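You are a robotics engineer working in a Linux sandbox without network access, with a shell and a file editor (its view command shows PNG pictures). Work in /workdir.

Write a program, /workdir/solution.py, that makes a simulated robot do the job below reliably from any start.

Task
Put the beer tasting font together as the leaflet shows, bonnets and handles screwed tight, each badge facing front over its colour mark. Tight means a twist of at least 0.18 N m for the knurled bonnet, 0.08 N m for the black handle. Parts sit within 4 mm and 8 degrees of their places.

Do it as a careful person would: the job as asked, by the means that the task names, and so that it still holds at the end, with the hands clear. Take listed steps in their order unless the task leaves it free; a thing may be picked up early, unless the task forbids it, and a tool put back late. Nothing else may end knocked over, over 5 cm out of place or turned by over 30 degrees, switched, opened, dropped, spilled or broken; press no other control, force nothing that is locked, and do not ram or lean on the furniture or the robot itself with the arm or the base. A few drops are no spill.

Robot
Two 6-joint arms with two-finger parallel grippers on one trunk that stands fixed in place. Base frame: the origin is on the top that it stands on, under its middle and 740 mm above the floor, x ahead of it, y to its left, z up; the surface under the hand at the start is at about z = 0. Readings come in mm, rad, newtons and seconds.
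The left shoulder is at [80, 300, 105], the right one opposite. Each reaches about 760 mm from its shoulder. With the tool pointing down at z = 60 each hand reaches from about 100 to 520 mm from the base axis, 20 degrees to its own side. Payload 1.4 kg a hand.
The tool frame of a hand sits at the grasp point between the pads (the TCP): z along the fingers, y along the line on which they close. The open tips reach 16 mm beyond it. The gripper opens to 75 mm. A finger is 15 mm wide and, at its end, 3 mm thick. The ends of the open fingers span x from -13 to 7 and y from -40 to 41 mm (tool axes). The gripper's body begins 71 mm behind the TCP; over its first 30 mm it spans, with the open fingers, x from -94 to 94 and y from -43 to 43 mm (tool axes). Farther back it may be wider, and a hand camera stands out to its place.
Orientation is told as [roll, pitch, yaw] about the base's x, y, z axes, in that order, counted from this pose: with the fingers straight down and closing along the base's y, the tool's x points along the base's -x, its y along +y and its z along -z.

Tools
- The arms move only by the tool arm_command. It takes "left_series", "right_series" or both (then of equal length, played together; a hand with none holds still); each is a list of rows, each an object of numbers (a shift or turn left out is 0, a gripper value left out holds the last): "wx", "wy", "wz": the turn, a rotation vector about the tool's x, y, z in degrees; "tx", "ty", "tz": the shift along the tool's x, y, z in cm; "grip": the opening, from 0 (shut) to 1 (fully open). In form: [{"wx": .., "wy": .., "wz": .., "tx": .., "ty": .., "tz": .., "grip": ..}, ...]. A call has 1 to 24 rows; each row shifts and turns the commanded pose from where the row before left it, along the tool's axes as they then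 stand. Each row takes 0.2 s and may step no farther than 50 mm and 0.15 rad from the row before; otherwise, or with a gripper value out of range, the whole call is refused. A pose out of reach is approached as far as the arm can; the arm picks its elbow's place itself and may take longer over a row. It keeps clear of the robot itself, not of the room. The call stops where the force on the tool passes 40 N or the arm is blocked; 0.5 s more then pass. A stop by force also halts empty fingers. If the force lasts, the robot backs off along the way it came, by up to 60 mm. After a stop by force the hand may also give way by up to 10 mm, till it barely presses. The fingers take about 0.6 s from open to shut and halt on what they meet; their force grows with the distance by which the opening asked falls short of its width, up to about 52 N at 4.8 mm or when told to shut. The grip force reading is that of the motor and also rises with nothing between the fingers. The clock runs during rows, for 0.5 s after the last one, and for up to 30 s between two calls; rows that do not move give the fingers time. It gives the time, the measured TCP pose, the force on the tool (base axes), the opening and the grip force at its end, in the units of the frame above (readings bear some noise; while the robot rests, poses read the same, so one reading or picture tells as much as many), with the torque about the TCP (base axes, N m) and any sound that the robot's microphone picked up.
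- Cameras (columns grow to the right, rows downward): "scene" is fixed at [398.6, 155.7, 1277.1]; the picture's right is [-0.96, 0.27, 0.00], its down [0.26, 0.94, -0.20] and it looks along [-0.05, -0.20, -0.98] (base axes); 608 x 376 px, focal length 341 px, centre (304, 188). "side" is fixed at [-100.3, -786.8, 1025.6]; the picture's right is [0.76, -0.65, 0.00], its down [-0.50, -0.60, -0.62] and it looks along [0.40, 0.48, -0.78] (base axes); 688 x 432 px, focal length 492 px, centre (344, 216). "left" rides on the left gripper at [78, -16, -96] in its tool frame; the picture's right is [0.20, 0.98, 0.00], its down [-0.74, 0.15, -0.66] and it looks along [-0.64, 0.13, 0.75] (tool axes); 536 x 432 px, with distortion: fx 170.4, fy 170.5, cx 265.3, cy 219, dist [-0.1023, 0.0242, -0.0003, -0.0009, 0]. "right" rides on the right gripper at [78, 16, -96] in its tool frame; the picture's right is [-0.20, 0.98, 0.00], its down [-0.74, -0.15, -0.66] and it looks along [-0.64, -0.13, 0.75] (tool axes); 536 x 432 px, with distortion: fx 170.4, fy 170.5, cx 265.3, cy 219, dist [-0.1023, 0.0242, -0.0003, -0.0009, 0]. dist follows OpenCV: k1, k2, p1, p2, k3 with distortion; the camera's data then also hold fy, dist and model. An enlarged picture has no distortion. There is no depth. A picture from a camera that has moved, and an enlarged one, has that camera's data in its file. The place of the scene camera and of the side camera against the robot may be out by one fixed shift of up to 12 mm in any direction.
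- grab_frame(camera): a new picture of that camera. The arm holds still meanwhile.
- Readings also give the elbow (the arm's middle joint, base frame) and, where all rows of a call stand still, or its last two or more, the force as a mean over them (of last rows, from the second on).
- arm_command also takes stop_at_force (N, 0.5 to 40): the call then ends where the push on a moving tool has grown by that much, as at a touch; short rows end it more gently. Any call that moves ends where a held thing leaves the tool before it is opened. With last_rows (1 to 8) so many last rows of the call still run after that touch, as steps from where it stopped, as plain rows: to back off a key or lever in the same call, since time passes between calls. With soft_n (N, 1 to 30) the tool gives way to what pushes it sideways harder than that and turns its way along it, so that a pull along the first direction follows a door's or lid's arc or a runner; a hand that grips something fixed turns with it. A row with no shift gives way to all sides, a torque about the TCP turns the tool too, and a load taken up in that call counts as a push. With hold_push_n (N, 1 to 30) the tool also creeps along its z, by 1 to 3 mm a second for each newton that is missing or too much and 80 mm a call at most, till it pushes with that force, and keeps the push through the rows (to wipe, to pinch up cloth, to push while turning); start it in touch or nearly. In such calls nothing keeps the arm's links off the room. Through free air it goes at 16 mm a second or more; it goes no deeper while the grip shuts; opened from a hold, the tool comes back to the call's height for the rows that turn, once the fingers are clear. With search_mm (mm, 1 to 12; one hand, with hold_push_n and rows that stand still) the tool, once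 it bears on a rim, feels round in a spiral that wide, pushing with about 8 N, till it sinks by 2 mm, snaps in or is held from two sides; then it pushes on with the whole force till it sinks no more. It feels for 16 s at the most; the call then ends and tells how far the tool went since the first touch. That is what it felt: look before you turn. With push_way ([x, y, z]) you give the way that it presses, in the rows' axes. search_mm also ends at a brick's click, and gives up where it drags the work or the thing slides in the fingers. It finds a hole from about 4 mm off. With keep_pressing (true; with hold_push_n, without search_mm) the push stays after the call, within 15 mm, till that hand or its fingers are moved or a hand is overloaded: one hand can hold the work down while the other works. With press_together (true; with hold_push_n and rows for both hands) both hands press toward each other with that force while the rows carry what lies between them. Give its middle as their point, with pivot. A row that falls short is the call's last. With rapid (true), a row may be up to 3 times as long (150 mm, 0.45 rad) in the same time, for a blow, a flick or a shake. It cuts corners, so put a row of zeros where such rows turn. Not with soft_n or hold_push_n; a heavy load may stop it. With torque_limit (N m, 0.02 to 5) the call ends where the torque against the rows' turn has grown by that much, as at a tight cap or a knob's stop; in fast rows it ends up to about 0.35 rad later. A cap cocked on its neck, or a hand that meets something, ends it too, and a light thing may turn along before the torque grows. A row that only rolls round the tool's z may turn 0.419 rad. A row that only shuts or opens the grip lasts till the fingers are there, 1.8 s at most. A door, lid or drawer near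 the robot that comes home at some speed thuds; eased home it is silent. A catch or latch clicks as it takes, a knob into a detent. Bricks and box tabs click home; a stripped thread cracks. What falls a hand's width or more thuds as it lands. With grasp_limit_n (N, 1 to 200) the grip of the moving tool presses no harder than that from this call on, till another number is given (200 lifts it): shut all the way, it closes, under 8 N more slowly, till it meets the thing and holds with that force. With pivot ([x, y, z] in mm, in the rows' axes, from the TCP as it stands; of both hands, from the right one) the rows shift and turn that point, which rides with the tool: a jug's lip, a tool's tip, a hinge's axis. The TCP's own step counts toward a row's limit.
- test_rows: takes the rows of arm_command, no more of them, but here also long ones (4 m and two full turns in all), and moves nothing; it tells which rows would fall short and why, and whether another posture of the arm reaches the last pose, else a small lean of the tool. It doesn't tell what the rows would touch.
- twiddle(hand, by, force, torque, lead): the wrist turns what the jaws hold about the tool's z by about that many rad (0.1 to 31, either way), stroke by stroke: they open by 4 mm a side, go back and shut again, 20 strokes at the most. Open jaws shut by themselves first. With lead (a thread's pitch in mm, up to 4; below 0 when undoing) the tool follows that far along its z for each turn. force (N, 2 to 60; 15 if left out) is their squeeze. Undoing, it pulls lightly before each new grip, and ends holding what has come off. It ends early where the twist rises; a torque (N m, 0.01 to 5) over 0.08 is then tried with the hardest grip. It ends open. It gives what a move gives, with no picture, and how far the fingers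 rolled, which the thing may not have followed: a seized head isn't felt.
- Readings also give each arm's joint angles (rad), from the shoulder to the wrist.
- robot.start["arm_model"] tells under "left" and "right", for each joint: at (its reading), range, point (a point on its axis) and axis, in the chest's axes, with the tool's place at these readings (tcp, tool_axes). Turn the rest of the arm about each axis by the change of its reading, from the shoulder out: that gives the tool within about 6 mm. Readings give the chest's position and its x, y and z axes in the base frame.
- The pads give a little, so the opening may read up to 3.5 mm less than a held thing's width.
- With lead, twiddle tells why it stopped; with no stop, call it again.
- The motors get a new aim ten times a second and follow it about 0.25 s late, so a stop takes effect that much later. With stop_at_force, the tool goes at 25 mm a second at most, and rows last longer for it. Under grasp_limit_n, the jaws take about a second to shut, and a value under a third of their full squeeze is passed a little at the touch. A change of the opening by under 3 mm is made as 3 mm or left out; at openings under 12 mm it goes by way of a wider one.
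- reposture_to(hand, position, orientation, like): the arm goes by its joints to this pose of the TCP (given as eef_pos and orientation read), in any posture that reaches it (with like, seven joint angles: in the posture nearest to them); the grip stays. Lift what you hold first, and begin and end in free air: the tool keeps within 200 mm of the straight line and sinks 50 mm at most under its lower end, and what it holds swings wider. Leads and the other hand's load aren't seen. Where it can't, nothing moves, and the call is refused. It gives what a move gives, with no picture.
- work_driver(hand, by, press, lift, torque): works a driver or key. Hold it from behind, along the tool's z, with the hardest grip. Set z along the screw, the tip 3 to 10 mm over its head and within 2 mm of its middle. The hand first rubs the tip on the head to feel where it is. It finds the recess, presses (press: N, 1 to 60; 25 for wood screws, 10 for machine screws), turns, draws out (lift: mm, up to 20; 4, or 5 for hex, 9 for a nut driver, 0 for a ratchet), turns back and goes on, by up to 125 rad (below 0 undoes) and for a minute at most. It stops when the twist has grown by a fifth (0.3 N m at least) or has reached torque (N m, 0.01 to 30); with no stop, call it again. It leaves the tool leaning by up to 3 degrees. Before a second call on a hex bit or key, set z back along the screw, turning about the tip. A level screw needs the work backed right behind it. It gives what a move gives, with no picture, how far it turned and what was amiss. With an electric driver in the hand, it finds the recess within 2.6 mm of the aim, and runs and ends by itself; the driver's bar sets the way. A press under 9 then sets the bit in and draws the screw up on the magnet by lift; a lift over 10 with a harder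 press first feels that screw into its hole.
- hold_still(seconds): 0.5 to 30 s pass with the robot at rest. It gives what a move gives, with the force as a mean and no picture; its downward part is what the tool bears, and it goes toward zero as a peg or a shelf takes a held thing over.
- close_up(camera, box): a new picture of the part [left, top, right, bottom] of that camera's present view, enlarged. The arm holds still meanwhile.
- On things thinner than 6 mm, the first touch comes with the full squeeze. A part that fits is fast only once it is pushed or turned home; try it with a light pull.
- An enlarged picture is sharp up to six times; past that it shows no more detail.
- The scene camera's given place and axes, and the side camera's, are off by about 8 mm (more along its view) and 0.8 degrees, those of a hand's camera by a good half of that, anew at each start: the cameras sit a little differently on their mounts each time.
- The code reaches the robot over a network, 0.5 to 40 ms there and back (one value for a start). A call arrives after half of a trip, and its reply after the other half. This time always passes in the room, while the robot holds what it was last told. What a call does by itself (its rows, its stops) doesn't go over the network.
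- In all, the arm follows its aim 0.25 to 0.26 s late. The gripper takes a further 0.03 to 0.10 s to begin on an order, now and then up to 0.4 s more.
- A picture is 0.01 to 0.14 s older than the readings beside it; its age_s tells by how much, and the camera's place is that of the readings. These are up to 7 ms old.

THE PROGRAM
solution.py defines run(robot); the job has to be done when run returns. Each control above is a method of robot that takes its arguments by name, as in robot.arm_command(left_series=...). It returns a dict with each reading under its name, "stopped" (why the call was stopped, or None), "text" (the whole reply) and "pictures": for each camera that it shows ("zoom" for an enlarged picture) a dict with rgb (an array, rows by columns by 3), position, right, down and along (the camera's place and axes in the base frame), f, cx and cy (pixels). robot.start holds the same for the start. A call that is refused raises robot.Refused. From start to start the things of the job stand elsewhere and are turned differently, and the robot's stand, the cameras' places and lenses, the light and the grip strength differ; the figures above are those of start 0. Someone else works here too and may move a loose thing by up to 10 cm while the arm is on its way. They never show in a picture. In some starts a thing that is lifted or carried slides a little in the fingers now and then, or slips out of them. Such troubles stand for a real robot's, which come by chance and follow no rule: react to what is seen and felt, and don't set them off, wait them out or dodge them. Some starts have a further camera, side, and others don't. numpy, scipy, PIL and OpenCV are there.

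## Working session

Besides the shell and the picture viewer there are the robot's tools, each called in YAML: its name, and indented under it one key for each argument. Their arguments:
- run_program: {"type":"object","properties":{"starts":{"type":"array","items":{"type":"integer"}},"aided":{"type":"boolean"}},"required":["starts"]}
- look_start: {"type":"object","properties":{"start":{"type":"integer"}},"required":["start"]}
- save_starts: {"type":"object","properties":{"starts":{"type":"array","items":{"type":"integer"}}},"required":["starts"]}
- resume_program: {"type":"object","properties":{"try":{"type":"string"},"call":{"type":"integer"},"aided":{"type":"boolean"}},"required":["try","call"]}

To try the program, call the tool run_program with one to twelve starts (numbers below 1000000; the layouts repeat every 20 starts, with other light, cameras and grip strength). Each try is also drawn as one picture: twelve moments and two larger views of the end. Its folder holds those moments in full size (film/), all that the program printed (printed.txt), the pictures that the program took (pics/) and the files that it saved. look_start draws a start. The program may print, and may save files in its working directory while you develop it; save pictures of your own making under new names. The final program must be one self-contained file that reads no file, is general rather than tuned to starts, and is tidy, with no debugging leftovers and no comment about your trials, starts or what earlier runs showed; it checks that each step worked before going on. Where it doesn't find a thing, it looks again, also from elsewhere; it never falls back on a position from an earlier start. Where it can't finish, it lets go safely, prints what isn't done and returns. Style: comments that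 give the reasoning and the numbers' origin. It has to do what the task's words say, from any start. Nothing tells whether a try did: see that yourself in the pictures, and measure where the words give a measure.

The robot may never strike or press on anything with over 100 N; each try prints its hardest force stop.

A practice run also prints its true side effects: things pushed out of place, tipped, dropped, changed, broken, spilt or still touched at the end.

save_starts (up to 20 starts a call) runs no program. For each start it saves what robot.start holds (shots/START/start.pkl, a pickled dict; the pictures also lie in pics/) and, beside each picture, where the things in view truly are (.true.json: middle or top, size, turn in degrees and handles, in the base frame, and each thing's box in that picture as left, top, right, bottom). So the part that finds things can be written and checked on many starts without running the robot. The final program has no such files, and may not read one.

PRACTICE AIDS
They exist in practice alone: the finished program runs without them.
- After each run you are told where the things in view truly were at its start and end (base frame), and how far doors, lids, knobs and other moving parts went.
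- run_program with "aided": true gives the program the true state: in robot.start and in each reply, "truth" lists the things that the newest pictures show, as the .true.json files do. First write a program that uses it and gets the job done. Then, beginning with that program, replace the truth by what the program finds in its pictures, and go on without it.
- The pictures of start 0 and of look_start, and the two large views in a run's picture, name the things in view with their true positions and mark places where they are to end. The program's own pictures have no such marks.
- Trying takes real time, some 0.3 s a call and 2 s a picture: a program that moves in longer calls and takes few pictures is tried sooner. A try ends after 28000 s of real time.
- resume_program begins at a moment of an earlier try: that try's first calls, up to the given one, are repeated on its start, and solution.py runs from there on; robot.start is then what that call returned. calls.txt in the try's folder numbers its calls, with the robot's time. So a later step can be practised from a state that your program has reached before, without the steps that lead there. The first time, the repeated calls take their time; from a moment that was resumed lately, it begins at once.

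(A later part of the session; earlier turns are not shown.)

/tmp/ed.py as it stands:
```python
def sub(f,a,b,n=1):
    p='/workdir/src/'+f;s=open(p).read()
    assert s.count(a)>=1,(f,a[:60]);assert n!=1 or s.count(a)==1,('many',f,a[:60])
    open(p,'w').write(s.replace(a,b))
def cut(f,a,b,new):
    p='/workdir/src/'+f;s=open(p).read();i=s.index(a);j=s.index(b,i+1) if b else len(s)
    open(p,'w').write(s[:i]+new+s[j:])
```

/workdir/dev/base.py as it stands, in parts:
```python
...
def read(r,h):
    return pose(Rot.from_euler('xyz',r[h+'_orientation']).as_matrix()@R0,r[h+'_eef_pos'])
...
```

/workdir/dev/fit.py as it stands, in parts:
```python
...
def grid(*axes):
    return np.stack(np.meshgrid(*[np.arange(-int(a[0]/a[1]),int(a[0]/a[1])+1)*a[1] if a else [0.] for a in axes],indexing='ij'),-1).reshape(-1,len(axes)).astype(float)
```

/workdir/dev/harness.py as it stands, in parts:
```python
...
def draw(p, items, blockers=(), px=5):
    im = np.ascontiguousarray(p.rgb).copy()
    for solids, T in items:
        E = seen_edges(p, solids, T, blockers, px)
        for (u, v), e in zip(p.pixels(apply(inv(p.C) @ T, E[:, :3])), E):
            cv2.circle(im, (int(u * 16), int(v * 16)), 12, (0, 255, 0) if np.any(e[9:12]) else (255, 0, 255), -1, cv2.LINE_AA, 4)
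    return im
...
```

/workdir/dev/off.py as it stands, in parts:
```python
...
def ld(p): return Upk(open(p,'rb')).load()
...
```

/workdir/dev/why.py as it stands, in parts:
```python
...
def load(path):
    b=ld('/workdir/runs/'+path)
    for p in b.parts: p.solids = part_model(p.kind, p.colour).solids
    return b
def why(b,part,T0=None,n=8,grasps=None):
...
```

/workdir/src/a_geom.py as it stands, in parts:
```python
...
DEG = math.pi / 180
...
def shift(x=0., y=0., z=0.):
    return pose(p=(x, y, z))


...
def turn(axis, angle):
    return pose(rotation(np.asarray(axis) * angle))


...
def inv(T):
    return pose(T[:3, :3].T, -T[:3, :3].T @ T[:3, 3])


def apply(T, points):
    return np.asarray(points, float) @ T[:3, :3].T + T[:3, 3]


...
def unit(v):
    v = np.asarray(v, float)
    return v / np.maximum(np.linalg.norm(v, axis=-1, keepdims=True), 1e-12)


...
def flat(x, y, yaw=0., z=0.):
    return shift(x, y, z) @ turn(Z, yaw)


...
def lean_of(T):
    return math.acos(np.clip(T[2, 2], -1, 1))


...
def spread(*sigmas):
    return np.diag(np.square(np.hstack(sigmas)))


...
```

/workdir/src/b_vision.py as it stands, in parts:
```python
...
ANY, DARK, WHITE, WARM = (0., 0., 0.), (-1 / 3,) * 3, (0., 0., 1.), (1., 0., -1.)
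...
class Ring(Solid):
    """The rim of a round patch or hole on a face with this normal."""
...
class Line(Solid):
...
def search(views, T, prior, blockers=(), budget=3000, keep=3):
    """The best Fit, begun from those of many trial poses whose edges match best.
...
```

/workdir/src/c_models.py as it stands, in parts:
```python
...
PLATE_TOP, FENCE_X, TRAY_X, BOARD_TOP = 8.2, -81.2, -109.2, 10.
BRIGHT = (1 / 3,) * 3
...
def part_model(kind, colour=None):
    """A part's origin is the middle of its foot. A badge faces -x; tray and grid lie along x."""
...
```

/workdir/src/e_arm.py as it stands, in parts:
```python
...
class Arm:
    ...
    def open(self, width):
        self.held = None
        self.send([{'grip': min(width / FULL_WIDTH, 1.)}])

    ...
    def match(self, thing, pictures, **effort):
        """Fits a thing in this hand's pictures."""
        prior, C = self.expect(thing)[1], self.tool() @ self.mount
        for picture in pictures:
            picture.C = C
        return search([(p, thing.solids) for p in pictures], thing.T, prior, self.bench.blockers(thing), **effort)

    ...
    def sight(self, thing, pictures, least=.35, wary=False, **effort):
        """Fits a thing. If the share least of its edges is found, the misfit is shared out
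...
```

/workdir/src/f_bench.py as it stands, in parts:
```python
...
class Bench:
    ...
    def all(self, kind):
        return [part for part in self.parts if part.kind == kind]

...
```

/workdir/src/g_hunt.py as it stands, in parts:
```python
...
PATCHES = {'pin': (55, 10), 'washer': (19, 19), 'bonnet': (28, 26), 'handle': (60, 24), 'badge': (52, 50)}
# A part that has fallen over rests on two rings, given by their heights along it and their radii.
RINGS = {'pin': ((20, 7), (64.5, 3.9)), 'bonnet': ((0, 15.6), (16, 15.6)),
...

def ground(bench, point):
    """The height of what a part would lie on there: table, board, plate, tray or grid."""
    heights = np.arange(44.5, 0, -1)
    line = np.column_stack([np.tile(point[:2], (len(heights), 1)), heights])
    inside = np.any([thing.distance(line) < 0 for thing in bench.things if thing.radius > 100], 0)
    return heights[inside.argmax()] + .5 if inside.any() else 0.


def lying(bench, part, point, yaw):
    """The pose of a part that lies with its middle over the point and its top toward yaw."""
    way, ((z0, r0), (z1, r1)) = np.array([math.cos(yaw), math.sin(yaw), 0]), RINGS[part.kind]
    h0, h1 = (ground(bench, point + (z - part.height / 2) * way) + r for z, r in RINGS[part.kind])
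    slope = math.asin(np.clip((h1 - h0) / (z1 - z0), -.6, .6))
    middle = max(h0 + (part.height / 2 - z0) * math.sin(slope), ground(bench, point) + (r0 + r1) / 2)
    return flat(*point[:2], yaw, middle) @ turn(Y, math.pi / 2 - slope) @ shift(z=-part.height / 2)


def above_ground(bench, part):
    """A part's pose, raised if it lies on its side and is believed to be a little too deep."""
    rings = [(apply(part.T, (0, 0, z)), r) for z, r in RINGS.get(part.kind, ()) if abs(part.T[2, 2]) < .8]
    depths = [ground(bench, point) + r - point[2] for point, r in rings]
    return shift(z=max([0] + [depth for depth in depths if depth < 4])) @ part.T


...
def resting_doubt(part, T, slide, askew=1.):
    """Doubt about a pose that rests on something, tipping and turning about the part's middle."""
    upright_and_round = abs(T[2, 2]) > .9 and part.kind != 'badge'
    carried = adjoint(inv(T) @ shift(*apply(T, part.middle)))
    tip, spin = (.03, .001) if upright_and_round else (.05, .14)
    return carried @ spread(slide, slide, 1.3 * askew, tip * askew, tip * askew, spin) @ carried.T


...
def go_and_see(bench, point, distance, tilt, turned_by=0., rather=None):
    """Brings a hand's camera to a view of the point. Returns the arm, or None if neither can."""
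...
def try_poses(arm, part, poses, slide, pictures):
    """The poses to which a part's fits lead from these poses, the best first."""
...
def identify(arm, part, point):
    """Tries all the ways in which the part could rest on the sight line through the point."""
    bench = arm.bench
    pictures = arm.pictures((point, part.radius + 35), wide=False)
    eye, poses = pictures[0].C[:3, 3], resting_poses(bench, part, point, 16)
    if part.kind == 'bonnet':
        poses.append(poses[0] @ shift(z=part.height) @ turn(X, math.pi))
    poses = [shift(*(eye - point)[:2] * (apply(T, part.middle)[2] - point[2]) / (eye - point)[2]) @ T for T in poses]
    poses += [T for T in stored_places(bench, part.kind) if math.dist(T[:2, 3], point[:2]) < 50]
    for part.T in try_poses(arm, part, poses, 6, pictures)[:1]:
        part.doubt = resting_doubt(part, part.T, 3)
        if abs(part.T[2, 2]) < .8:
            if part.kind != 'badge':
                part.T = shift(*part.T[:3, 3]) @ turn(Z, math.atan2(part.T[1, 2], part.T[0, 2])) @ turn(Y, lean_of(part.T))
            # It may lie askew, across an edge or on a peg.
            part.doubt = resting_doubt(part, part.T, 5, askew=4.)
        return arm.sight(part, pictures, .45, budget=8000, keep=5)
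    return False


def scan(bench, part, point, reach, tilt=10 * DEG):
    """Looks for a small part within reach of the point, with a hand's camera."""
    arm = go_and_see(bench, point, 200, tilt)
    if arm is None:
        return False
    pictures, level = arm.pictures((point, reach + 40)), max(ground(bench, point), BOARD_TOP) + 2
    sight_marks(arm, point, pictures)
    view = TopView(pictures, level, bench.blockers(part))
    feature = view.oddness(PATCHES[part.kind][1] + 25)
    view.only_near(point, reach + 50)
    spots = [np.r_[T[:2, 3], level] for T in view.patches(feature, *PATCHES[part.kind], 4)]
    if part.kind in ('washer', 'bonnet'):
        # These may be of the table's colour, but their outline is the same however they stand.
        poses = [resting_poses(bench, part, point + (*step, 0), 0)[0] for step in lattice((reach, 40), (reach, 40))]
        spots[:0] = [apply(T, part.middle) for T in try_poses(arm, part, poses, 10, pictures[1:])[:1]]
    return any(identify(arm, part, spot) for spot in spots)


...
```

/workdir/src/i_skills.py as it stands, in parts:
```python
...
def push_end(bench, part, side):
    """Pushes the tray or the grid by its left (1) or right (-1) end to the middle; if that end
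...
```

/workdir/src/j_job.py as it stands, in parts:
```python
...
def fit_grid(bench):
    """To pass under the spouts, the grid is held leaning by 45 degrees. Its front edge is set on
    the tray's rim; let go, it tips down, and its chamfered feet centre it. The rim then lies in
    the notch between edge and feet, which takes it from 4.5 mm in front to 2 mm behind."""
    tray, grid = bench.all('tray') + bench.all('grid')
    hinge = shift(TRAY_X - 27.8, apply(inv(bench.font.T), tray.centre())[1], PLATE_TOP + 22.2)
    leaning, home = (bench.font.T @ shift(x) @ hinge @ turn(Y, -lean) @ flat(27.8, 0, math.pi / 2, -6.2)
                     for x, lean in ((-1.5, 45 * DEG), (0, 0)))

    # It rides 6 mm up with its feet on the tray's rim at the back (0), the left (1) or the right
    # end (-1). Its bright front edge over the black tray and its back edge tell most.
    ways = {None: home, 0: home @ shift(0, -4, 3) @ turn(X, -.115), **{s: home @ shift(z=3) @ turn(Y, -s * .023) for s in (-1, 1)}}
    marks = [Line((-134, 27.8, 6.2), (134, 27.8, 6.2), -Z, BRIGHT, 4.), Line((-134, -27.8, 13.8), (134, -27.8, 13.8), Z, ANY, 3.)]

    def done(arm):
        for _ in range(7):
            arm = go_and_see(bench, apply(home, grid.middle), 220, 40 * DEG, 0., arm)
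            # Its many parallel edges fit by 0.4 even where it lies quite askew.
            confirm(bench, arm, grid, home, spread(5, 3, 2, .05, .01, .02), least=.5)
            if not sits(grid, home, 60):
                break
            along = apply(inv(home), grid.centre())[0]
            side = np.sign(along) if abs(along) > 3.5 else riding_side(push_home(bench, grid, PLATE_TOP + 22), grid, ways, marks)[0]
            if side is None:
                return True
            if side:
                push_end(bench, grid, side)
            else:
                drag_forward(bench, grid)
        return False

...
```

```bash
cd /workdir && cat dev/rep.py | head -60; cat > dev/p12.py <<'E'
exec(open('/workdir/dev/why.py').read())
d='/workdir/runs/040_start55/fits/'
for n in (249,251,253,254):
    f=ld(d+f'{n:03d}.pkl');part=f['thing'];print(n,f.keys())
    T=f['fit'].T if 'fit' in f else part.T
    print(T[:3,3].round(1),T[:3,2].round(2), 'expected', part.T[:3,3].round(1), part.T[:3,2].round(2))
E
python dev/p12.py; grep -n "handle" runs/040_start55/log.txt | head -20 | cut -c1-220
```

```text
# offline replay of a run's replies, whatever the calls ask
exec(open('/workdir/dev/off.py').read())
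import json,traceback
from PIL import Image
def pic(f):
    d=json.load(open(f[:-4]+'.json'));d['rgb']=np.array(Image.open(f).convert('RGB'));return d
class End(BaseException): pass
class Replay:
    class Refused(Exception): pass
    def __init__(s,run):
        s.d=glob.glob(f'/workdir/runs/{run}*')[0];k=int(s.d.split('start')[-1]);s.n=0
        s.start=dict(pickle.load(open(f'/workdir/shots/{k if os.path.exists(f"/workdir/shots/{k}") else k%20}/start.pkl','rb')))
        s.start['pictures']={f.split('_')[-1][:-4]:pic(f) for f in sorted(glob.glob(s.d+'/pics/000_*.png'),key=lambda f:'side' in f)}
        s.calls=pickle.load(open(s.d+'/calls.pkl','rb')) if os.path.exists(s.d+'/calls.pkl') else None
        s.pics=sorted([f for f in glob.glob(s.d+'/pics/*.png') if '/000_' not in f],key=lambda f:int(f.split('/')[-1].split('_')[0]))
    def __getattr__(s,k):
        def call(**kw):
            if s.calls is None:
                if k=='arm_command':
                    r=dict(s.b.readings);s.b.readings=r
                    for h in SIDE: setp(s.b,h,s.b.arms[h].command)
                    r['stopped']=None;return r
                r={}
            else:
                if s.n>=len(s.calls): raise End
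                _,kk,_,r=s.calls[s.n];s.n+=1
                if kk!=k: raise End(f'call {s.n}: {k} asked, {kk} recorded')
            if k in('grab_frame','close_up'):
                if not s.pics: raise End
                r=dict(r,pictures={'zoom' if k=='close_up' else kw['camera']:pic(s.pics.pop(0))})
            return r
        return call
src=open('/workdir/dev/harness.py').read()
exec(src[src.index('def draw'):src.index('NOTES')])
def LOG(*a): print(*a,flush=True)
def truth(*a): pass
def checkpoint(b): pass
SHOW=[];NN=[0]
def note(self,camera,thing,pictures,fit):
    NN[0]+=1;print(f' #{NN[0]}{thing.name[:3]}{min(fit.score,fit.all_round):.2f}/{fit.hits:.0f}^{np.abs(fit.x[:3]).max():.0f}'.replace('0.','.',1),end='',flush=True)
    if NN[0] in SHOW: cv2.imwrite(f'/tmp/n{NN[0]}.jpg',np.hstack([draw(p,[(thing.solids,fit.T)],self.blockers(thing))[:376] for p in pictures])[...,::-1])
Bench.note=note
def replay(run):
    r=Replay(run);r.b=Bench(r);NN[0]=0;return r.b
249 dict_keys(['pictures', 'thing', 'T', 'x', 'blockers'])
[ 365.9 -209.9   24.8] [ 0.48  0.86 -0.18] expected [ 365.9 -209.9   24.8] [ 0.48  0.86 -0.18]
251 dict_keys(['pictures', 'thing', 'T', 'x', 'blockers'])
[ 365.9 -209.9   24.8] [ 0.48  0.86 -0.18] expected [ 365.9 -209.9   24.8] [ 0.48  0.86 -0.18]
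253 dict_keys(['pictures', 'thing', 'T', 'x', 'blockers'])
[ 373.8 -204.9   19.6] [0.35 0.94 0.03] expected [ 373.8 -204.9   19.6] [0.35 0.94 0.03]
254 dict_keys(['pictures', 'thing', 'T', 'x', 'blockers'])
[ 365.2 -218.8   24.9] [ 0.4   0.91 -0.1 ] expected [ 365.2 -218.8   24.9] [ 0.4   0.91 -0.1 ]
6:[12] fit 6 scene handle board 0.89 299 x [ 0.14 -0.18 -1.1 ] [ 0.02 -0.02 -0.05] sd [1.   0.8  0.75]
23:[74] fit 23 right handle board 0.76 193 x [-5.32  1.45 -2.13] [-0.13  0.51  1.17] sd [0.2  0.18 0.54]
24:[77] fit 24 right handle 0.75 58 x [-0.62  0.16  0.16] [-0.1   0.06  0.01] sd [0.29 0.43 0.78]
25:[77] fit 25 right handle 0.01 1 x [-0.07  0.01 -0.01] [-0.01 -0.01  0.  ] sd [1.36 1.41 0.83]
26:[77] fit 26 right handle 0.89 89 x [-1.1  -0.11 -0.33] [-0.24 -0.06  0.  ] sd [0.72 0.34 0.84]
30:[80] missing ['handle']
31:[83] fit 30 right handle board 0.78 151 x [0.4  0.17 0.06] [-0.04 -0.01  0.06] sd [0.3  0.17 0.36]
32:[83] fit 31 right handle 0.05 9 x [-0.28 -0.14 -0.04] [ 0.04 -0.01 -0.  ] sd [2.02 1.72 1.2 ]
33:[86] fit 32 right handle board 0.88 181 x [ 0.29 -0.36  0.22] [-0.04 -0.03 -0.13] sd [0.23 0.22 0.46]
34:[87] fit 33 right handle 0.52 56 x [-5.    2.   -0.24] [ 2.06  5.1  -0.3 ] sd [2.99 0.83 0.5 ]
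35:[87] found handle [ 384.1  -177.83   17.3 ] [ 0.48  0.86 -0.18]
430:[830] carry handle left final 0.99 [ 0.6  0.  66.3  0.   2.4  0. ] 0
431:[839] fit 207 left handle board 0.63 208 x [-0.34 -1.25  0.38] [-0.08 -0.01 -0.21] sd [0.18 0.25 0.33]
432:[839] fit 208 left handle 0.61 81 x [0.58 0.83 0.16] [ 0.1   0.02 -0.01] sd [0.53 0.27 0.66]
433:[842] fit 209 left handle board 0.71 295 x [ 0.42  0.07 -0.37] [0.03 0.06 0.  ] sd [0.14 0.24 0.22]
434:[842] fit 210 left handle 0.70 132 x [-0.38 -0.    0.24] [ 0.04  0.18 -0.  ] sd [0.37 0.16 0.27]
435:[847] fit 211 left handle board 0.70 309 x [-0.62 -0.38 -0.37] [ 0.05  0.05 -0.08] sd [0.13 0.26 0.19]
436:[847] fit 212 left handle 0.67 144 x [-0.06 -0.25 -0.09] [ 0.   -0.05  0.01] sd [0.33 0.12 0.19]
437:[855] fit 213 left handle 0.35 61 x [-0.26  1.11  0.28] [ 1.03  0.14 -0.11] sd [1.06 0.29 0.32]
438:[855] fit 214 left handle 0.44 65 x [-0.62  1.17  0.57] [1.16 1.36 0.24] sd [1.32 0.33 0.32]
```

```bash
cd /workdir && cat dev/harness.py; grep -h "truth\|handle" runs/040_start55/*.txt | grep -iv "fit \|carry\|confirm" | head -12 | cut -c1-250; ls runs/040_start55
```

```text
# ---------------------------------------------------------------- practice harness (not in the final program)
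import pickle, time, traceback, os
np.set_printoptions(precision=2, suppress=True, linewidth=200)
class Spy:
    def __init__(s, robot, n=0):
        s._r, s.n, s.log, s.start, s.Refused, s.truth = robot, n, [], robot.start, robot.Refused, robot.start.get('truth')
    def __getattr__(s, k):
        f = getattr(s._r, k)
        def call(**kw):
            s.n += 1
            r = f(**kw)
            if r.get('truth'): s.truth = r['truth']
            s.log.append((s.n, k, kw, {a: b for a, b in r.items() if a != 'pictures'}))
            if k == 'arm_command' and r['stopped']: LOG('stopped', r['stopped'])
            return r
        return call
class Pk(pickle.Pickler):
    def persistent_id(s, o):
        if isinstance(o, Spy): return 'robot'
        if isinstance(o, type) and globals().get(o.__name__) is o and o.__module__ == Bench.__module__: return o.__name__
class Upk(pickle.Unpickler):
    def persistent_load(s, k): return SPY if k == 'robot' else globals()[k]
def checkpoint(b):
    r = b.readings; b.readings = {k: v for k, v in r.items() if k != 'pictures'}
    with open(f'ck{SPY.n}.pkl', 'wb') as f: Pk(f).dump(b)
    LOG('checkpoint', SPY.n)
def restore(path):
    SPY.n = int(path.split('ck')[-1].split('.')[0])
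    BENCHES.append(Upk(open('/workdir/runs/' + path, 'rb')).load()); b = BENCHES[-1]
    for n, C in b.cameras.items():
        if isinstance(C, np.ndarray): b.cameras[n] = b.earlier[n][0]
    b.boards = [t for t in b.things if t.name in STORED]
    for p in b.parts: p.solids = part_model(p.kind, p.colour).solids
    return b
def LOG(*a):
    with open('log.txt', 'a') as f: print(f'[{SPY.n}]', *a, file=f)
def draw(p, items, blockers=(), px=5):
    im = np.ascontiguousarray(p.rgb).copy()
    for solids, T in items:
        E = seen_edges(p, solids, T, blockers, px)
        for (u, v), e in zip(p.pixels(apply(inv(p.C) @ T, E[:, :3])), E):
            cv2.circle(im, (int(u * 16), int(v * 16)), 12, (0, 255, 0) if np.any(e[9:12]) else (255, 0, 255), -1, cv2.LINE_AA, 4)
    return im
NOTES = [0]
def note(self, camera, thing, pictures, fit):
    NOTES[0] += 1
    LOG('fit', NOTES[0], camera, thing.name, f'{min(fit.score,fit.all_round):.2f} {fit.hits:.0f} x', fit.x[:3], fit.x[3:] / DEG, 'sd', np.sqrt(np.diag(fit.cov))[:3])
    os.makedirs('fits', exist_ok=True)
    bl = self.blockers(thing)
    ims = [draw(p, [(thing.solids, fit.T)], bl) for p in pictures]
    h = max(i.shape[0] for i in ims)
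    im = np.hstack([np.pad(i[::-1, ::-1] if camera in SIDE else i, ((0, h - len(i)), (0, 0), (0, 0))) for i in ims])
    cv2.imwrite(f'fits/{NOTES[0]:03d}_{SPY.n}_{camera}_{thing.name.replace(" ", "")}.jpg', im[..., ::-1], [1, 92])
    if KEEP:
        ps = []
        for p in pictures:
            q = Picture.__new__(Picture); q.__dict__ = {**p.__dict__, 'cache': {}, 'C': p.C.copy()}; ps.append(q)
        with open(f'fits/{NOTES[0]:03d}.pkl', 'wb') as f: Pk(f).dump(dict(pictures=ps, thing=thing, T=fit.T, x=fit.x, blockers=bl))
KEEP = True
Bench.note = note
def truth(*names):
    SPY.grab_frame(camera='scene')
    for t in SPY.truth or ():
        if any(n in t['name'] for n in names): LOG('  truth', t['name'], t['centre'], 'yaw', t.get('yaw'), 'tilt', t.get('tilt'), t.get('foot_top_z'))
BENCHES = []
_init = Bench.__init__
def init(self, robot): BENCHES.append(self); _init(self, robot)
Bench.__init__ = init
real_run = globals().get('run')
def run(robot):
    global SPY
    SPY = Spy(robot)
    try: (globals().get('experiment') or real_run)(SPY)
    except Exception: LOG(traceback.format_exc()); print(traceback.format_exc().splitlines()[-1])
    finally: BENCHES and checkpoint(BENCHES[-1]); pickle.dump(SPY.log, open('calls.pkl', 'wb'))
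Box.axes = (0, 1, 2)
[80] missing ['handle']
[87] found handle [ 384.1  -177.83   17.3 ] [ 0.48  0.86 -0.18]
[1047] TROUBLE the handle is not where it was
[1252] TROUBLE the handle is nowhere to be seen
[1437] TROUBLE the handle is nowhere to be seen
<run_path>.Stuck: the handle is nowhere to be seen
Stopped, as the handle is nowhere to be seen. Not done: the handles, the badges
calls.pkl
calls.txt
ck1043.pkl
ck1437.pkl
ck1440.pkl
ck157.pkl
ck266.pkl
ck297.pkl
ck351.pkl
ck392.pkl
ck426.pkl
ck460.pkl
ck494.pkl
ck592.pkl
ck710.pkl
ck830.pkl
ck87.pkl
ck942.pkl
film
film.png
fits
log.txt
pics
printed.txt
solution.py
```

```bash
cd /workdir && cat > dev/p12.py <<'E'
exec(open('/workdir/dev/why.py').read())
d='/workdir/runs/040_start55/fits/'
fs=[ld(d+f'{n:03d}.pkl') for n in (33,249,251,254)]
part=fs[0]['thing'];T0=fs[0]['T']
sol=part_model('handle').solids
for extra in ([],[Ring((0,0,0),-Z,4.6,DARK)]):
  ims=[]
  for f in fs:
    views=[(p,sol+extra) for p in f['pictures'][-1:]]
    res=[]
    for sl in (-30,-20,-10,0,10):
      for dz in (-4,0,4):
        yaw=math.atan2(T0[1,2],T0[0,2]);c=apply(T0,part.middle)
        T=flat(*c[:2],yaw,c[2]+dz)@turn(Y,math.pi/2-sl*DEG)@shift(z=-37.5)
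        fit=search(views,T,resting_doubt(part,T,4,1.5),f['blockers'])
        res.append((fit.merit,fit))
    fit=max(res,key=lambda r:r[0])[1]
    print(round(fit.score,2),round(fit.all_round,2),round(fit.hits),apply(fit.T,part.middle).round(1),fit.T[:3,2].round(2))
    ims.append(draw(views[0][0],[(sol+extra,fit.T)],f['blockers'])[::-1,::-1])
  cv2.imwrite(f'/tmp/b{len(extra)}.png',np.hstack(ims)[...,::-1])
a=np.vstack([cv2.imread(f'/tmp/b{k}.png') for k in (0,1)]);cv2.imwrite('/tmp/a.png',cv2.resize(a,None,fx=.85,fy=.85,interpolation=cv2.INTER_AREA))
E
python dev/p12.py
```

```text
0.81 0.81 77 [ 383.  -177.4   21.7] [ 0.5   0.81 -0.31]
0.57 0.48 78 [ 384.  -177.3   21. ] [ 0.52  0.81 -0.29]
0.62 0.58 76 [ 386.4 -177.1   17.6] [ 0.5   0.83 -0.24]
0.61 0.57 64 [ 387.1 -176.9   17.6] [ 0.49  0.84 -0.23]
0.75 0.74 80 [ 383.1 -177.4   21.5] [ 0.5   0.81 -0.31]
0.57 0.48 86 [ 385.7 -176.6   18.6] [ 0.52  0.79 -0.31]
0.59 0.5 82 [ 386.3 -176.4   18.1] [ 0.51  0.81 -0.27]
0.59 0.54 71 [ 386.9 -177.2   17.7] [ 0.53  0.78 -0.32]
```

View /tmp/a.png

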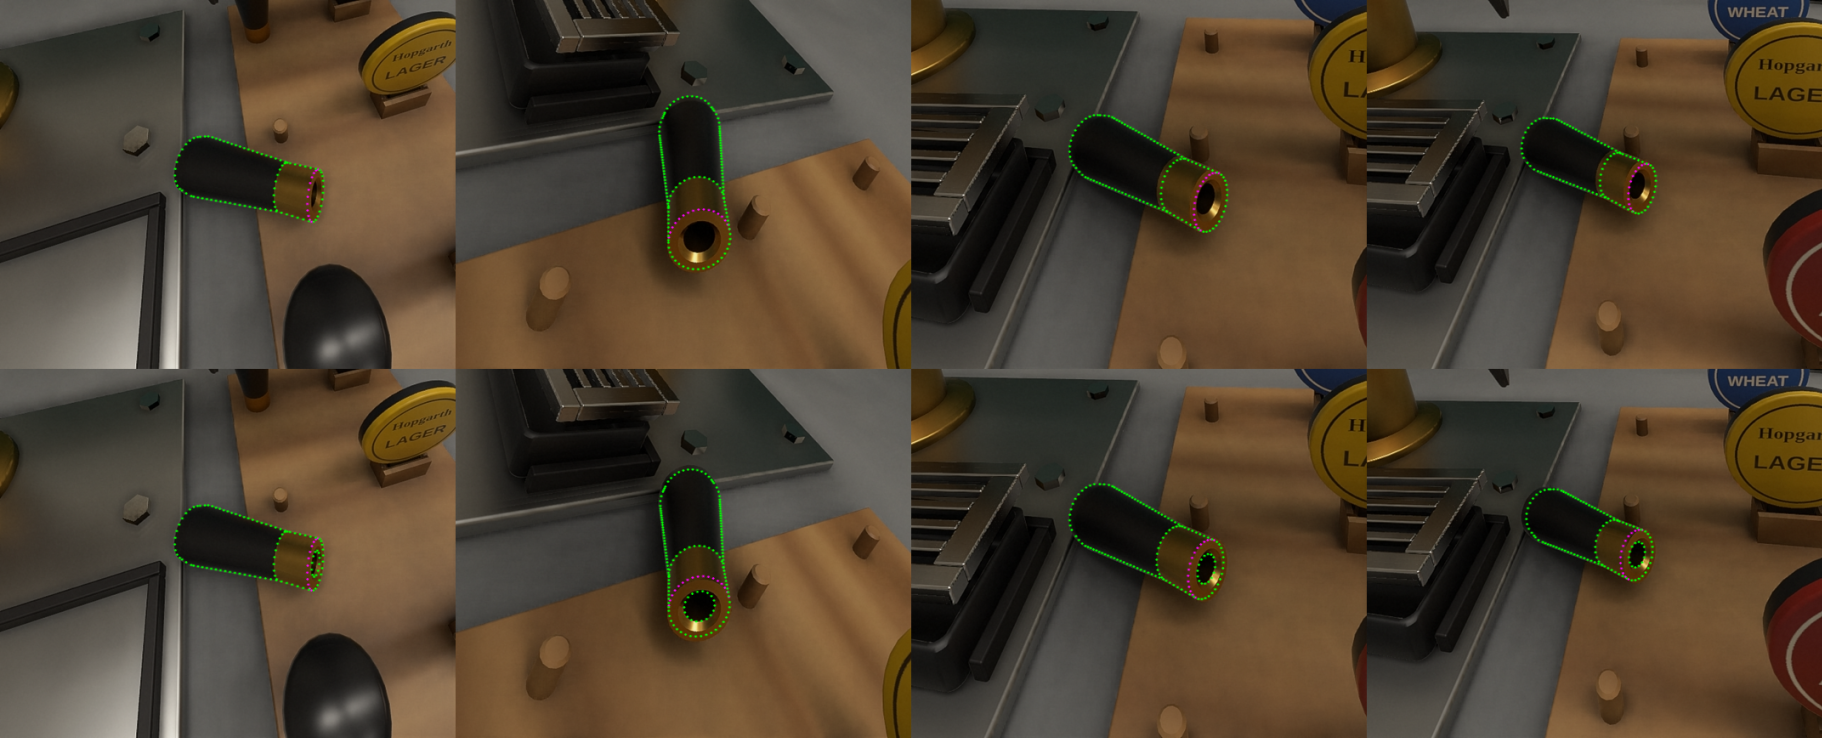

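```bash
cd /workdir && cat > /tmp/ed1.py <<'E'
exec(open('/workdir/dev/ed.py').read())
cut('g_hunt.py','# A part that has fallen over rests on two rings','def ground(','''# What a part rests on when it has fallen over: rings, by their heights along it and their radii.
RINGS = {'pin': ((0, 3), (10, 3), (20, 7), (30, 3.9), (40, 3.9), (52, 3.9), (64.5, 3.9)), 'bonnet': ((0, 15.6), (16, 15.6)),
         'handle': ((0, 9.2), (15.7, 9.2), (25, 10), (35, 10.8), (45, 11.6), (55, 12.5), (64.5, 13.25)),
         'badge': [(z, 3.5) for z in range(0, 71, 14)]}


''')
cut('g_hunt.py','def lying(','def above_ground(','''def lying(bench, part, point, yaw):
    """The pose of a part that lies with its middle over the point, as low as it can, and with
    its top toward yaw."""
    way, rises = np.array([math.cos(yaw), math.sin(yaw), 0]), np.arange(-.5, .51, .01)
    along = np.array(RINGS[part.kind])[:, 0] - part.height / 2
    heights = [ground(bench, point + s * way) + r for s, (_, r) in zip(along, RINGS[part.kind])]
    middles = (heights - np.outer(rises, along)).max(1) + .1 * np.abs(rises)
    slope = math.asin(rises[middles.argmin()])
    return flat(*point[:2], yaw, middles.min()) @ turn(Y, math.pi / 2 - slope) @ shift(z=-part.height / 2)


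''')
cut('g_hunt.py','''    for part.T in try_poses(arm, part, poses, 6, pictures)[:1]:''','def scan(','''    found = try_poses(arm, part, poses, 6, pictures)
    if found and abs(found[0][2, 2]) < .8:
        # It may lie askew, across an edge or on a peg.
        T, middle = found[0], shift(*apply(found[0], part.middle))
        across_it = unit(np.cross(T[:3, 2], Z))
        found = try_poses(arm, part, [shift(z=z) @ middle @ turn(across_it, slope) @ inv(middle) @ T
                                      for slope in np.linspace(-.4, .4, 5) for z in (-3, 0, 3)], 4, pictures)
    for T in found[:1]:
        if part.kind != 'badge' and abs(T[2, 2]) < .8:
            T = shift(*T[:3, 3]) @ turn(Z, math.atan2(T[1, 2], T[0, 2])) @ turn(Y, lean_of(T))
        part.T, part.doubt = T, resting_doubt(part, T, 3, askew=2.)
        return arm.sight(part, pictures, .45, keep=5)
    return False


''')
E
python /tmp/ed1.py; grep -n "def turn\b" -A6 src/a_geom.py; grep -n "def turn(" -A4 src/a_geom.py; cat dev/ed.py
cat > dev/p10.py <<'E'
exec(open('/workdir/dev/why.py').read())
import re
for run in sys.argv[1:]:
    d='/workdir/runs/'+run;L=open(d+'/log.txt').read().splitlines()
    for i,l in enumerate(L):
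        m=re.match(r'\[\d+\] fit (\d+) \w+ grid',l)
        if not m or 'riding' not in L[i+1]: continue
        nxt=[x for x in L[i+1:i+9] if 'truth drip' in x and 'grid' in x]
        f=ld(f'{d}/fits/{int(m[1]):03d}.pkl');font=[t for t in f['blockers'] if t.name=='font'][0]
        home=font.T@flat(TRAY_X,0,math.pi/2,24.2)
        ways = {None: home, 0: home @ shift(0, -4, 3) @ turn(X, -.115), **{s: home @ shift(z=3) @ turn(Y, -s * .023) for s in (-1, 1)},
          **{f'c{s}':home@shift(0,-4,3)@turn(Z,-s*.03)@turn(Y,-s*.023) for s in (-1,1)}}
        marks = [Line((-134, 27.8, 6.2), (134, 27.8, 6.2), -Z, BRIGHT, 4.), Line((-134, -27.8, 13.8), (134, -27.8, 13.8), Z, ANY, 3.)]
        fs={s:search([(p,f['thing'].solids+marks) for p in f['pictures']],S,spread(1.5, 1.5, .4, .004, .001, .008),f['blockers']) for s,S in ways.items()}
        print(run,m[1],' '.join(f'{s}:{x.score:.2f}' for s,x in fs.items()),nxt[0].split('grid')[1][:50] if nxt else '',flush=True)
E
(python dev/p10.py $(ls runs | grep -E "^0(38|40)") > /tmp/o1 2>&1 &  python dev/p10.py $(ls runs | grep -E "^0(37|39)") > /tmp/o2 2>&1; wait); cat /tmp/o1 /tmp/o2
```

```text
43:def turn(axis, angle):
44-    return pose(rotation(np.asarray(axis) * angle))
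45-
46-
47-def rotvec(R):
48-    sine = np.array([R[2, 1] - R[1, 2], R[0, 2] - R[2, 0], R[1, 0] - R[0, 1]]) / 2
49-    size, cosine = np.linalg.norm(sine), (R[0, 0] + R[1, 1] + R[2, 2] - 1) / 2
43:def turn(axis, angle):
44-    return pose(rotation(np.asarray(axis) * angle))
45-
46-
47-def rotvec(R):
def sub(f,a,b,n=1):
    p='/workdir/src/'+f;s=open(p).read()
    assert s.count(a)>=1,(f,a[:60]);assert n!=1 or s.count(a)==1,('many',f,a[:60])
    open(p,'w').write(s.replace(a,b))
def cut(f,a,b,new):
    p='/workdir/src/'+f;s=open(p).read();i=s.index(a);j=s.index(b,i+1) if b else len(s)
    open(p,'w').write(s[:i]+new+s[j:])
038_start5 66 None:0.73 0:0.58 -1:0.40 1:0.41 c-1:0.43 c1:0.38  [337.0, -147.0, 31.0] yaw -90.0 tilt 0 [24.0, 38.
038_start8 66 None:0.38 0:0.32 -1:0.33 1:0.46 c-1:0.34 c1:0.56  [333.0, -42.0, 42.0] yaw -90.0 tilt 12 [20.0, 64.
038_start8 72 None:0.68 0:0.58 -1:0.36 1:0.36 c-1:0.37 c1:0.39  [337.0, -50.0, 31.0] yaw -90.0 tilt 0 [24.0, 38.0
040_start41 68 None:0.66 0:0.35 -1:0.77 1:0.38 c-1:0.76 c1:0.37 
040_start41 74 None:0.69 0:0.59 -1:0.34 1:0.41 c-1:0.40 c1:0.41 
040_start44 90 None:0.73 0:0.58 -1:0.40 1:0.45 c-1:0.37 c1:0.45 
040_start46 61 None:0.53 0:0.30 -1:0.32 1:0.71 c-1:0.30 c1:0.70 
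040_start46 67 None:0.66 0:0.47 -1:0.35 1:0.33 c-1:0.35 c1:0.37 
040_start52 64 None:0.70 0:0.62 -1:0.40 1:0.41 c-1:0.43 c1:0.37 
040_start53 62 None:0.69 0:0.33 -1:0.37 1:0.72 c-1:0.38 c1:0.72 
040_start53 68 None:0.74 0:0.64 -1:0.43 1:0.46 c-1:0.38 c1:0.42 
040_start54 80 None:0.72 0:0.61 -1:0.41 1:0.38 c-1:0.42 c1:0.36 
040_start55 65 None:0.56 0:0.31 -1:0.57 1:0.32 c-1:0.70 c1:0.31 
040_start55 71 None:0.57 0:0.51 -1:0.56 1:0.32 c-1:0.73 c1:0.34 
040_start57 70 None:0.75 0:0.61 -1:0.39 1:0.44 c-1:0.41 c1:0.43 
037_start10 100 None:0.69 0:0.60 -1:0.34 1:0.39 c-1:0.39 c1:0.41  [287.0, -100.0, 31.0] yaw -90.0 tilt 0 [24.0, 38.
037_start13 119 None:0.62 0:0.54 -1:0.33 1:0.34 c-1:0.33 c1:0.31  [337.0, -50.0, 31.0] yaw -90.0 tilt 0 [24.0, 38.0
037_start18 97 None:0.72 0:0.65 -1:0.39 1:0.43 c-1:0.41 c1:0.41  [237.0, -101.0, 31.0] yaw 90.0 tilt 0 [24.0, 38.0
037_start4 141 None:0.72 0:0.65 -1:0.41 1:0.41 c-1:0.41 c1:0.44  [337.0, -148.0, 31.0] yaw -90.0 tilt 0 [24.0, 38.
037_start7 93 None:0.69 0:0.59 -1:0.34 1:0.37 c-1:0.40 c1:0.38  [287.0, -100.0, 31.0] yaw 90.0 tilt 0 [24.0, 38.0
037_start9 96 None:0.75 0:0.66 -1:0.33 1:0.40 c-1:0.38 c1:0.41  [337.0, -148.0, 31.0] yaw -90.0 tilt 0 [24.0, 38.
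039_start28 64 None:0.75 0:0.64 -1:0.43 1:0.43 c-1:0.41 c1:0.46  [337.0, -51.0, 31.0] yaw -90.0 tilt 0 [24.0, 38.0
039_start33 66 None:0.72 0:0.65 -1:0.41 1:0.44 c-1:0.40 c1:0.44  [337.0, -50.0, 31.0] yaw -90.0 tilt 0 [24.0, 38.0
039_start34 94 None:0.66 0:0.51 -1:0.31 1:0.31 c-1:0.34 c1:0.34  [332.0, -146.0, 36.0] yaw -90.0 tilt 26 [9.0, 64.
```

```bash
cd /workdir && ./vf 039_start34 1 93 94; grep -n -A12 "fit 9[0-4] " runs/039_start34/log.txt | cut -c1-170 | tail -32
```

```text
196:[350] fit 90 right font 0.78 288 x [ 0.05 -0.4  -0.13] [-0.01  0.01 -0.07] sd [0.26 0.35 0.31]
197:[350] fit 91 right grid 0.39 140 x [ 0.   -2.64  1.52] [1.56 0.07 0.28] sd [5.02 2.07 1.43]
198-[351]   truth narrow drip tray [335.0, -149.0, 19.0] yaw -90.0 tilt 0 [8.0, 30.0]
199-[351]   truth drip grid [322.0, -146.0, 37.0] yaw -86.0 tilt 22 [12.0, 62.0]
200-[351] confirm grid [-0.   -2.61  1.47  1.56  0.07  0.28]
201-[351] poke left 1.0 (np.float64(0.0), np.float64(0.8203047484373349), 0)
202:[360] fit 92 left font 0.64 199 x [-1.12 -1.05  0.27] [ 0.   -0.05 -0.2 ] sd [0.48 0.41 0.36]
203-[364] touch [-0.33 -0.8   1.42] [-0.2, -0.4, 0.3]
204-[365] touch [ 2.35  2.09 -1.03] [-2.1, 12.0, -1.0]
205-[366] touch [ 2.88  0.29 -4.18] [1.2, -1.7, -0.4]
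206:[369] fit 93 left font 0.62 145 x [ 0.03 -0.05  0.34] [-0.02  0.04 -0.  ] sd [0.49 0.45 0.41]
207:[369] fit 94 left grid 0.63 842 x [ 0.    1.58 -0.39] [-0.07  0.    0.01] sd [1.5  1.02 0.25]
208-[369] riding None [0.65 0.61 0.32 0.31] [ 0.    1.58 -0.39 -0.    0.    0.  ]
209-[370]   truth narrow drip tray [335.0, -149.0, 19.0] yaw -90.0 tilt 0 [8.0, 30.0]
210-[370]   truth drip grid [332.0, -146.0, 36.0] yaw -90.0 tilt 26 [9.0, 64.0]
211-[370] checkpoint 370
212-[370] carry handle right [ 226.46 -196.46    9.2 ] 0.17 [-12.4  -0.   32.9   2.6   0.    1.8] 1
213-[379] fit 95 right handle board 0.60 114 x [ 2.24  0.04 -0.99] [-0.03 -0.29 -0.09] sd [0.59 0.47 0.74]
214-[379] fit 96 right handle 0.85 152 x [ 0.75 -0.77 -0.21] [-0.42  0.31 -1.85] sd [0.58 0.24 0.52]
215-[382] fit 97 right handle board 0.57 85 x [-0.13  0.11 -0.32] [ 0.02  0.06 -0.01] sd [0.51 0.66 0.48]
216-[382] fit 98 right handle 0.82 171 x [-0.62 -0.22  1.75] [-0.25  0.3  -0.16] sd [0.35 0.19 0.39]
217-[387] fit 99 right handle board 0.62 75 x [ 0.05  0.09 -0.23] [ 0.    0.01 -0.01] sd [0.46 0.48 0.4 ]
218-[387] fit 100 right handle 0.83 193 x [ 0.32 -0.26 -0.85] [ 0.22 -0.22 -0.04] sd [0.27 0.16 0.34]
219-[394] fit 101 right handle 0.79 95 x [-0.15 -0.11 -0.56] [ 0.09 -0.41 -0.36] sd [0.63 0.45 0.37]
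```

View /tmp/a.png

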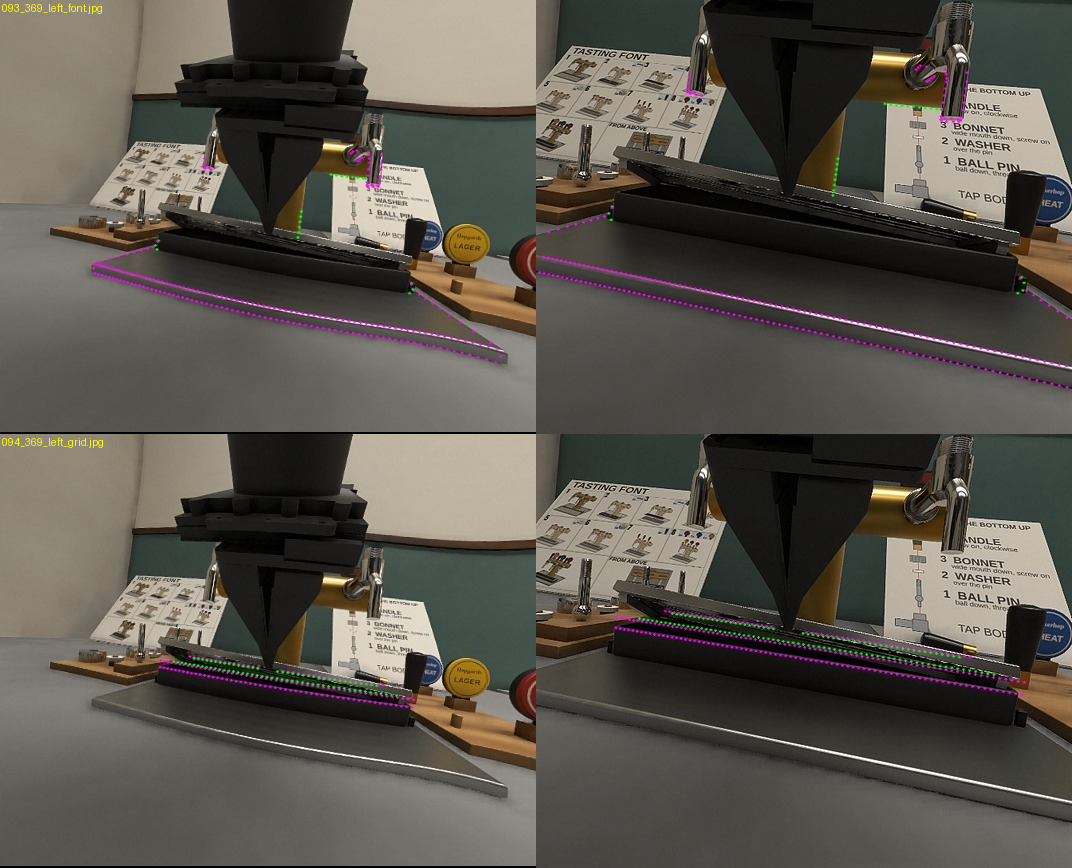

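```bash
cd /workdir && cat > /tmp/ed1.py <<'E'
exec(open('/workdir/dev/ed.py').read())
cut('j_job.py',"    # It rides 6 mm up with its feet","    marks = [Line",'''    # It may ride 6 mm up with its feet on the tray's rim: at the back (0), at the left (1) or
    # right end (-1), or at a back corner (2, -2). Its bright front edge and its back edge tell most.
    ways = {None: home, 0: home @ shift(0, -4, 3) @ turn(X, -.115)}
    for s in (-1, 1):
        ways[s] = home @ shift(z=3) @ turn(Y, -s * .023)
        ways[2 * s] = ways[s] @ shift(y=-4) @ turn(Z, -s * .03)
''')
sub('j_job.py','''        for _ in range(7):
            arm = go_and_see(bench, apply(home, grid.middle)''','''        pushed = False
        for _ in range(8):
            arm = go_and_see(bench, apply(home, grid.middle)''')
sub('j_job.py','''            if side:
                push_end(bench, grid, side)
            else:''','''            pushed = abs(along) > 3.5 or side and not pushed
            if pushed:
                push_end(bench, grid, np.sign(side))
            else:''')
E
python /tmp/ed1.py && ./mk && cat > dev/p13.py <<'E'
exec(open('/workdir/dev/why.py').read())
b=load('040_start55/ck1043.pkl');h=[p for p in b.all('handle') if p not in b.fitted and abs(p.T[2,2])<.8][0]
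import time
t=time.time()
for yaw in (1.0,):
  for dy in (-6,-3,0,3,6):
    T=lying(b,h,np.array([383,-177+dy,0.]),yaw);print(apply(T,h.middle).round(1),T[:3,2].round(2))
print(time.time()-t)
for k in ('pin','bonnet','badge','handle'):
    p=b.all(k)[0];T=lying(b,p,np.array([200,0,0.]),0);print(k,apply(T,p.middle).round(1),T[:3,2].round(2))
E
python dev/p13.py
```

```text
[ 383.  -183.    20.2] [ 0.52  0.81 -0.25]
[ 383.  -180.    20.2] [ 0.52  0.81 -0.25]
[ 383.  -177.    17.9] [ 0.53  0.83 -0.17]
[ 383.  -174.    17.9] [ 0.53  0.83 -0.17]
[ 383.  -171.    17.9] [ 0.53  0.83 -0.17]
0.04145646095275879
pin [200.    0.    6.1] [ 1.    0.   -0.07]
bonnet [200.    0.   15.6] [1. 0. 0.]
badge [200.    0.    3.5] [1. 0. 0.]
handle [200.    0.   11.6] [1.   0.   0.06]
```

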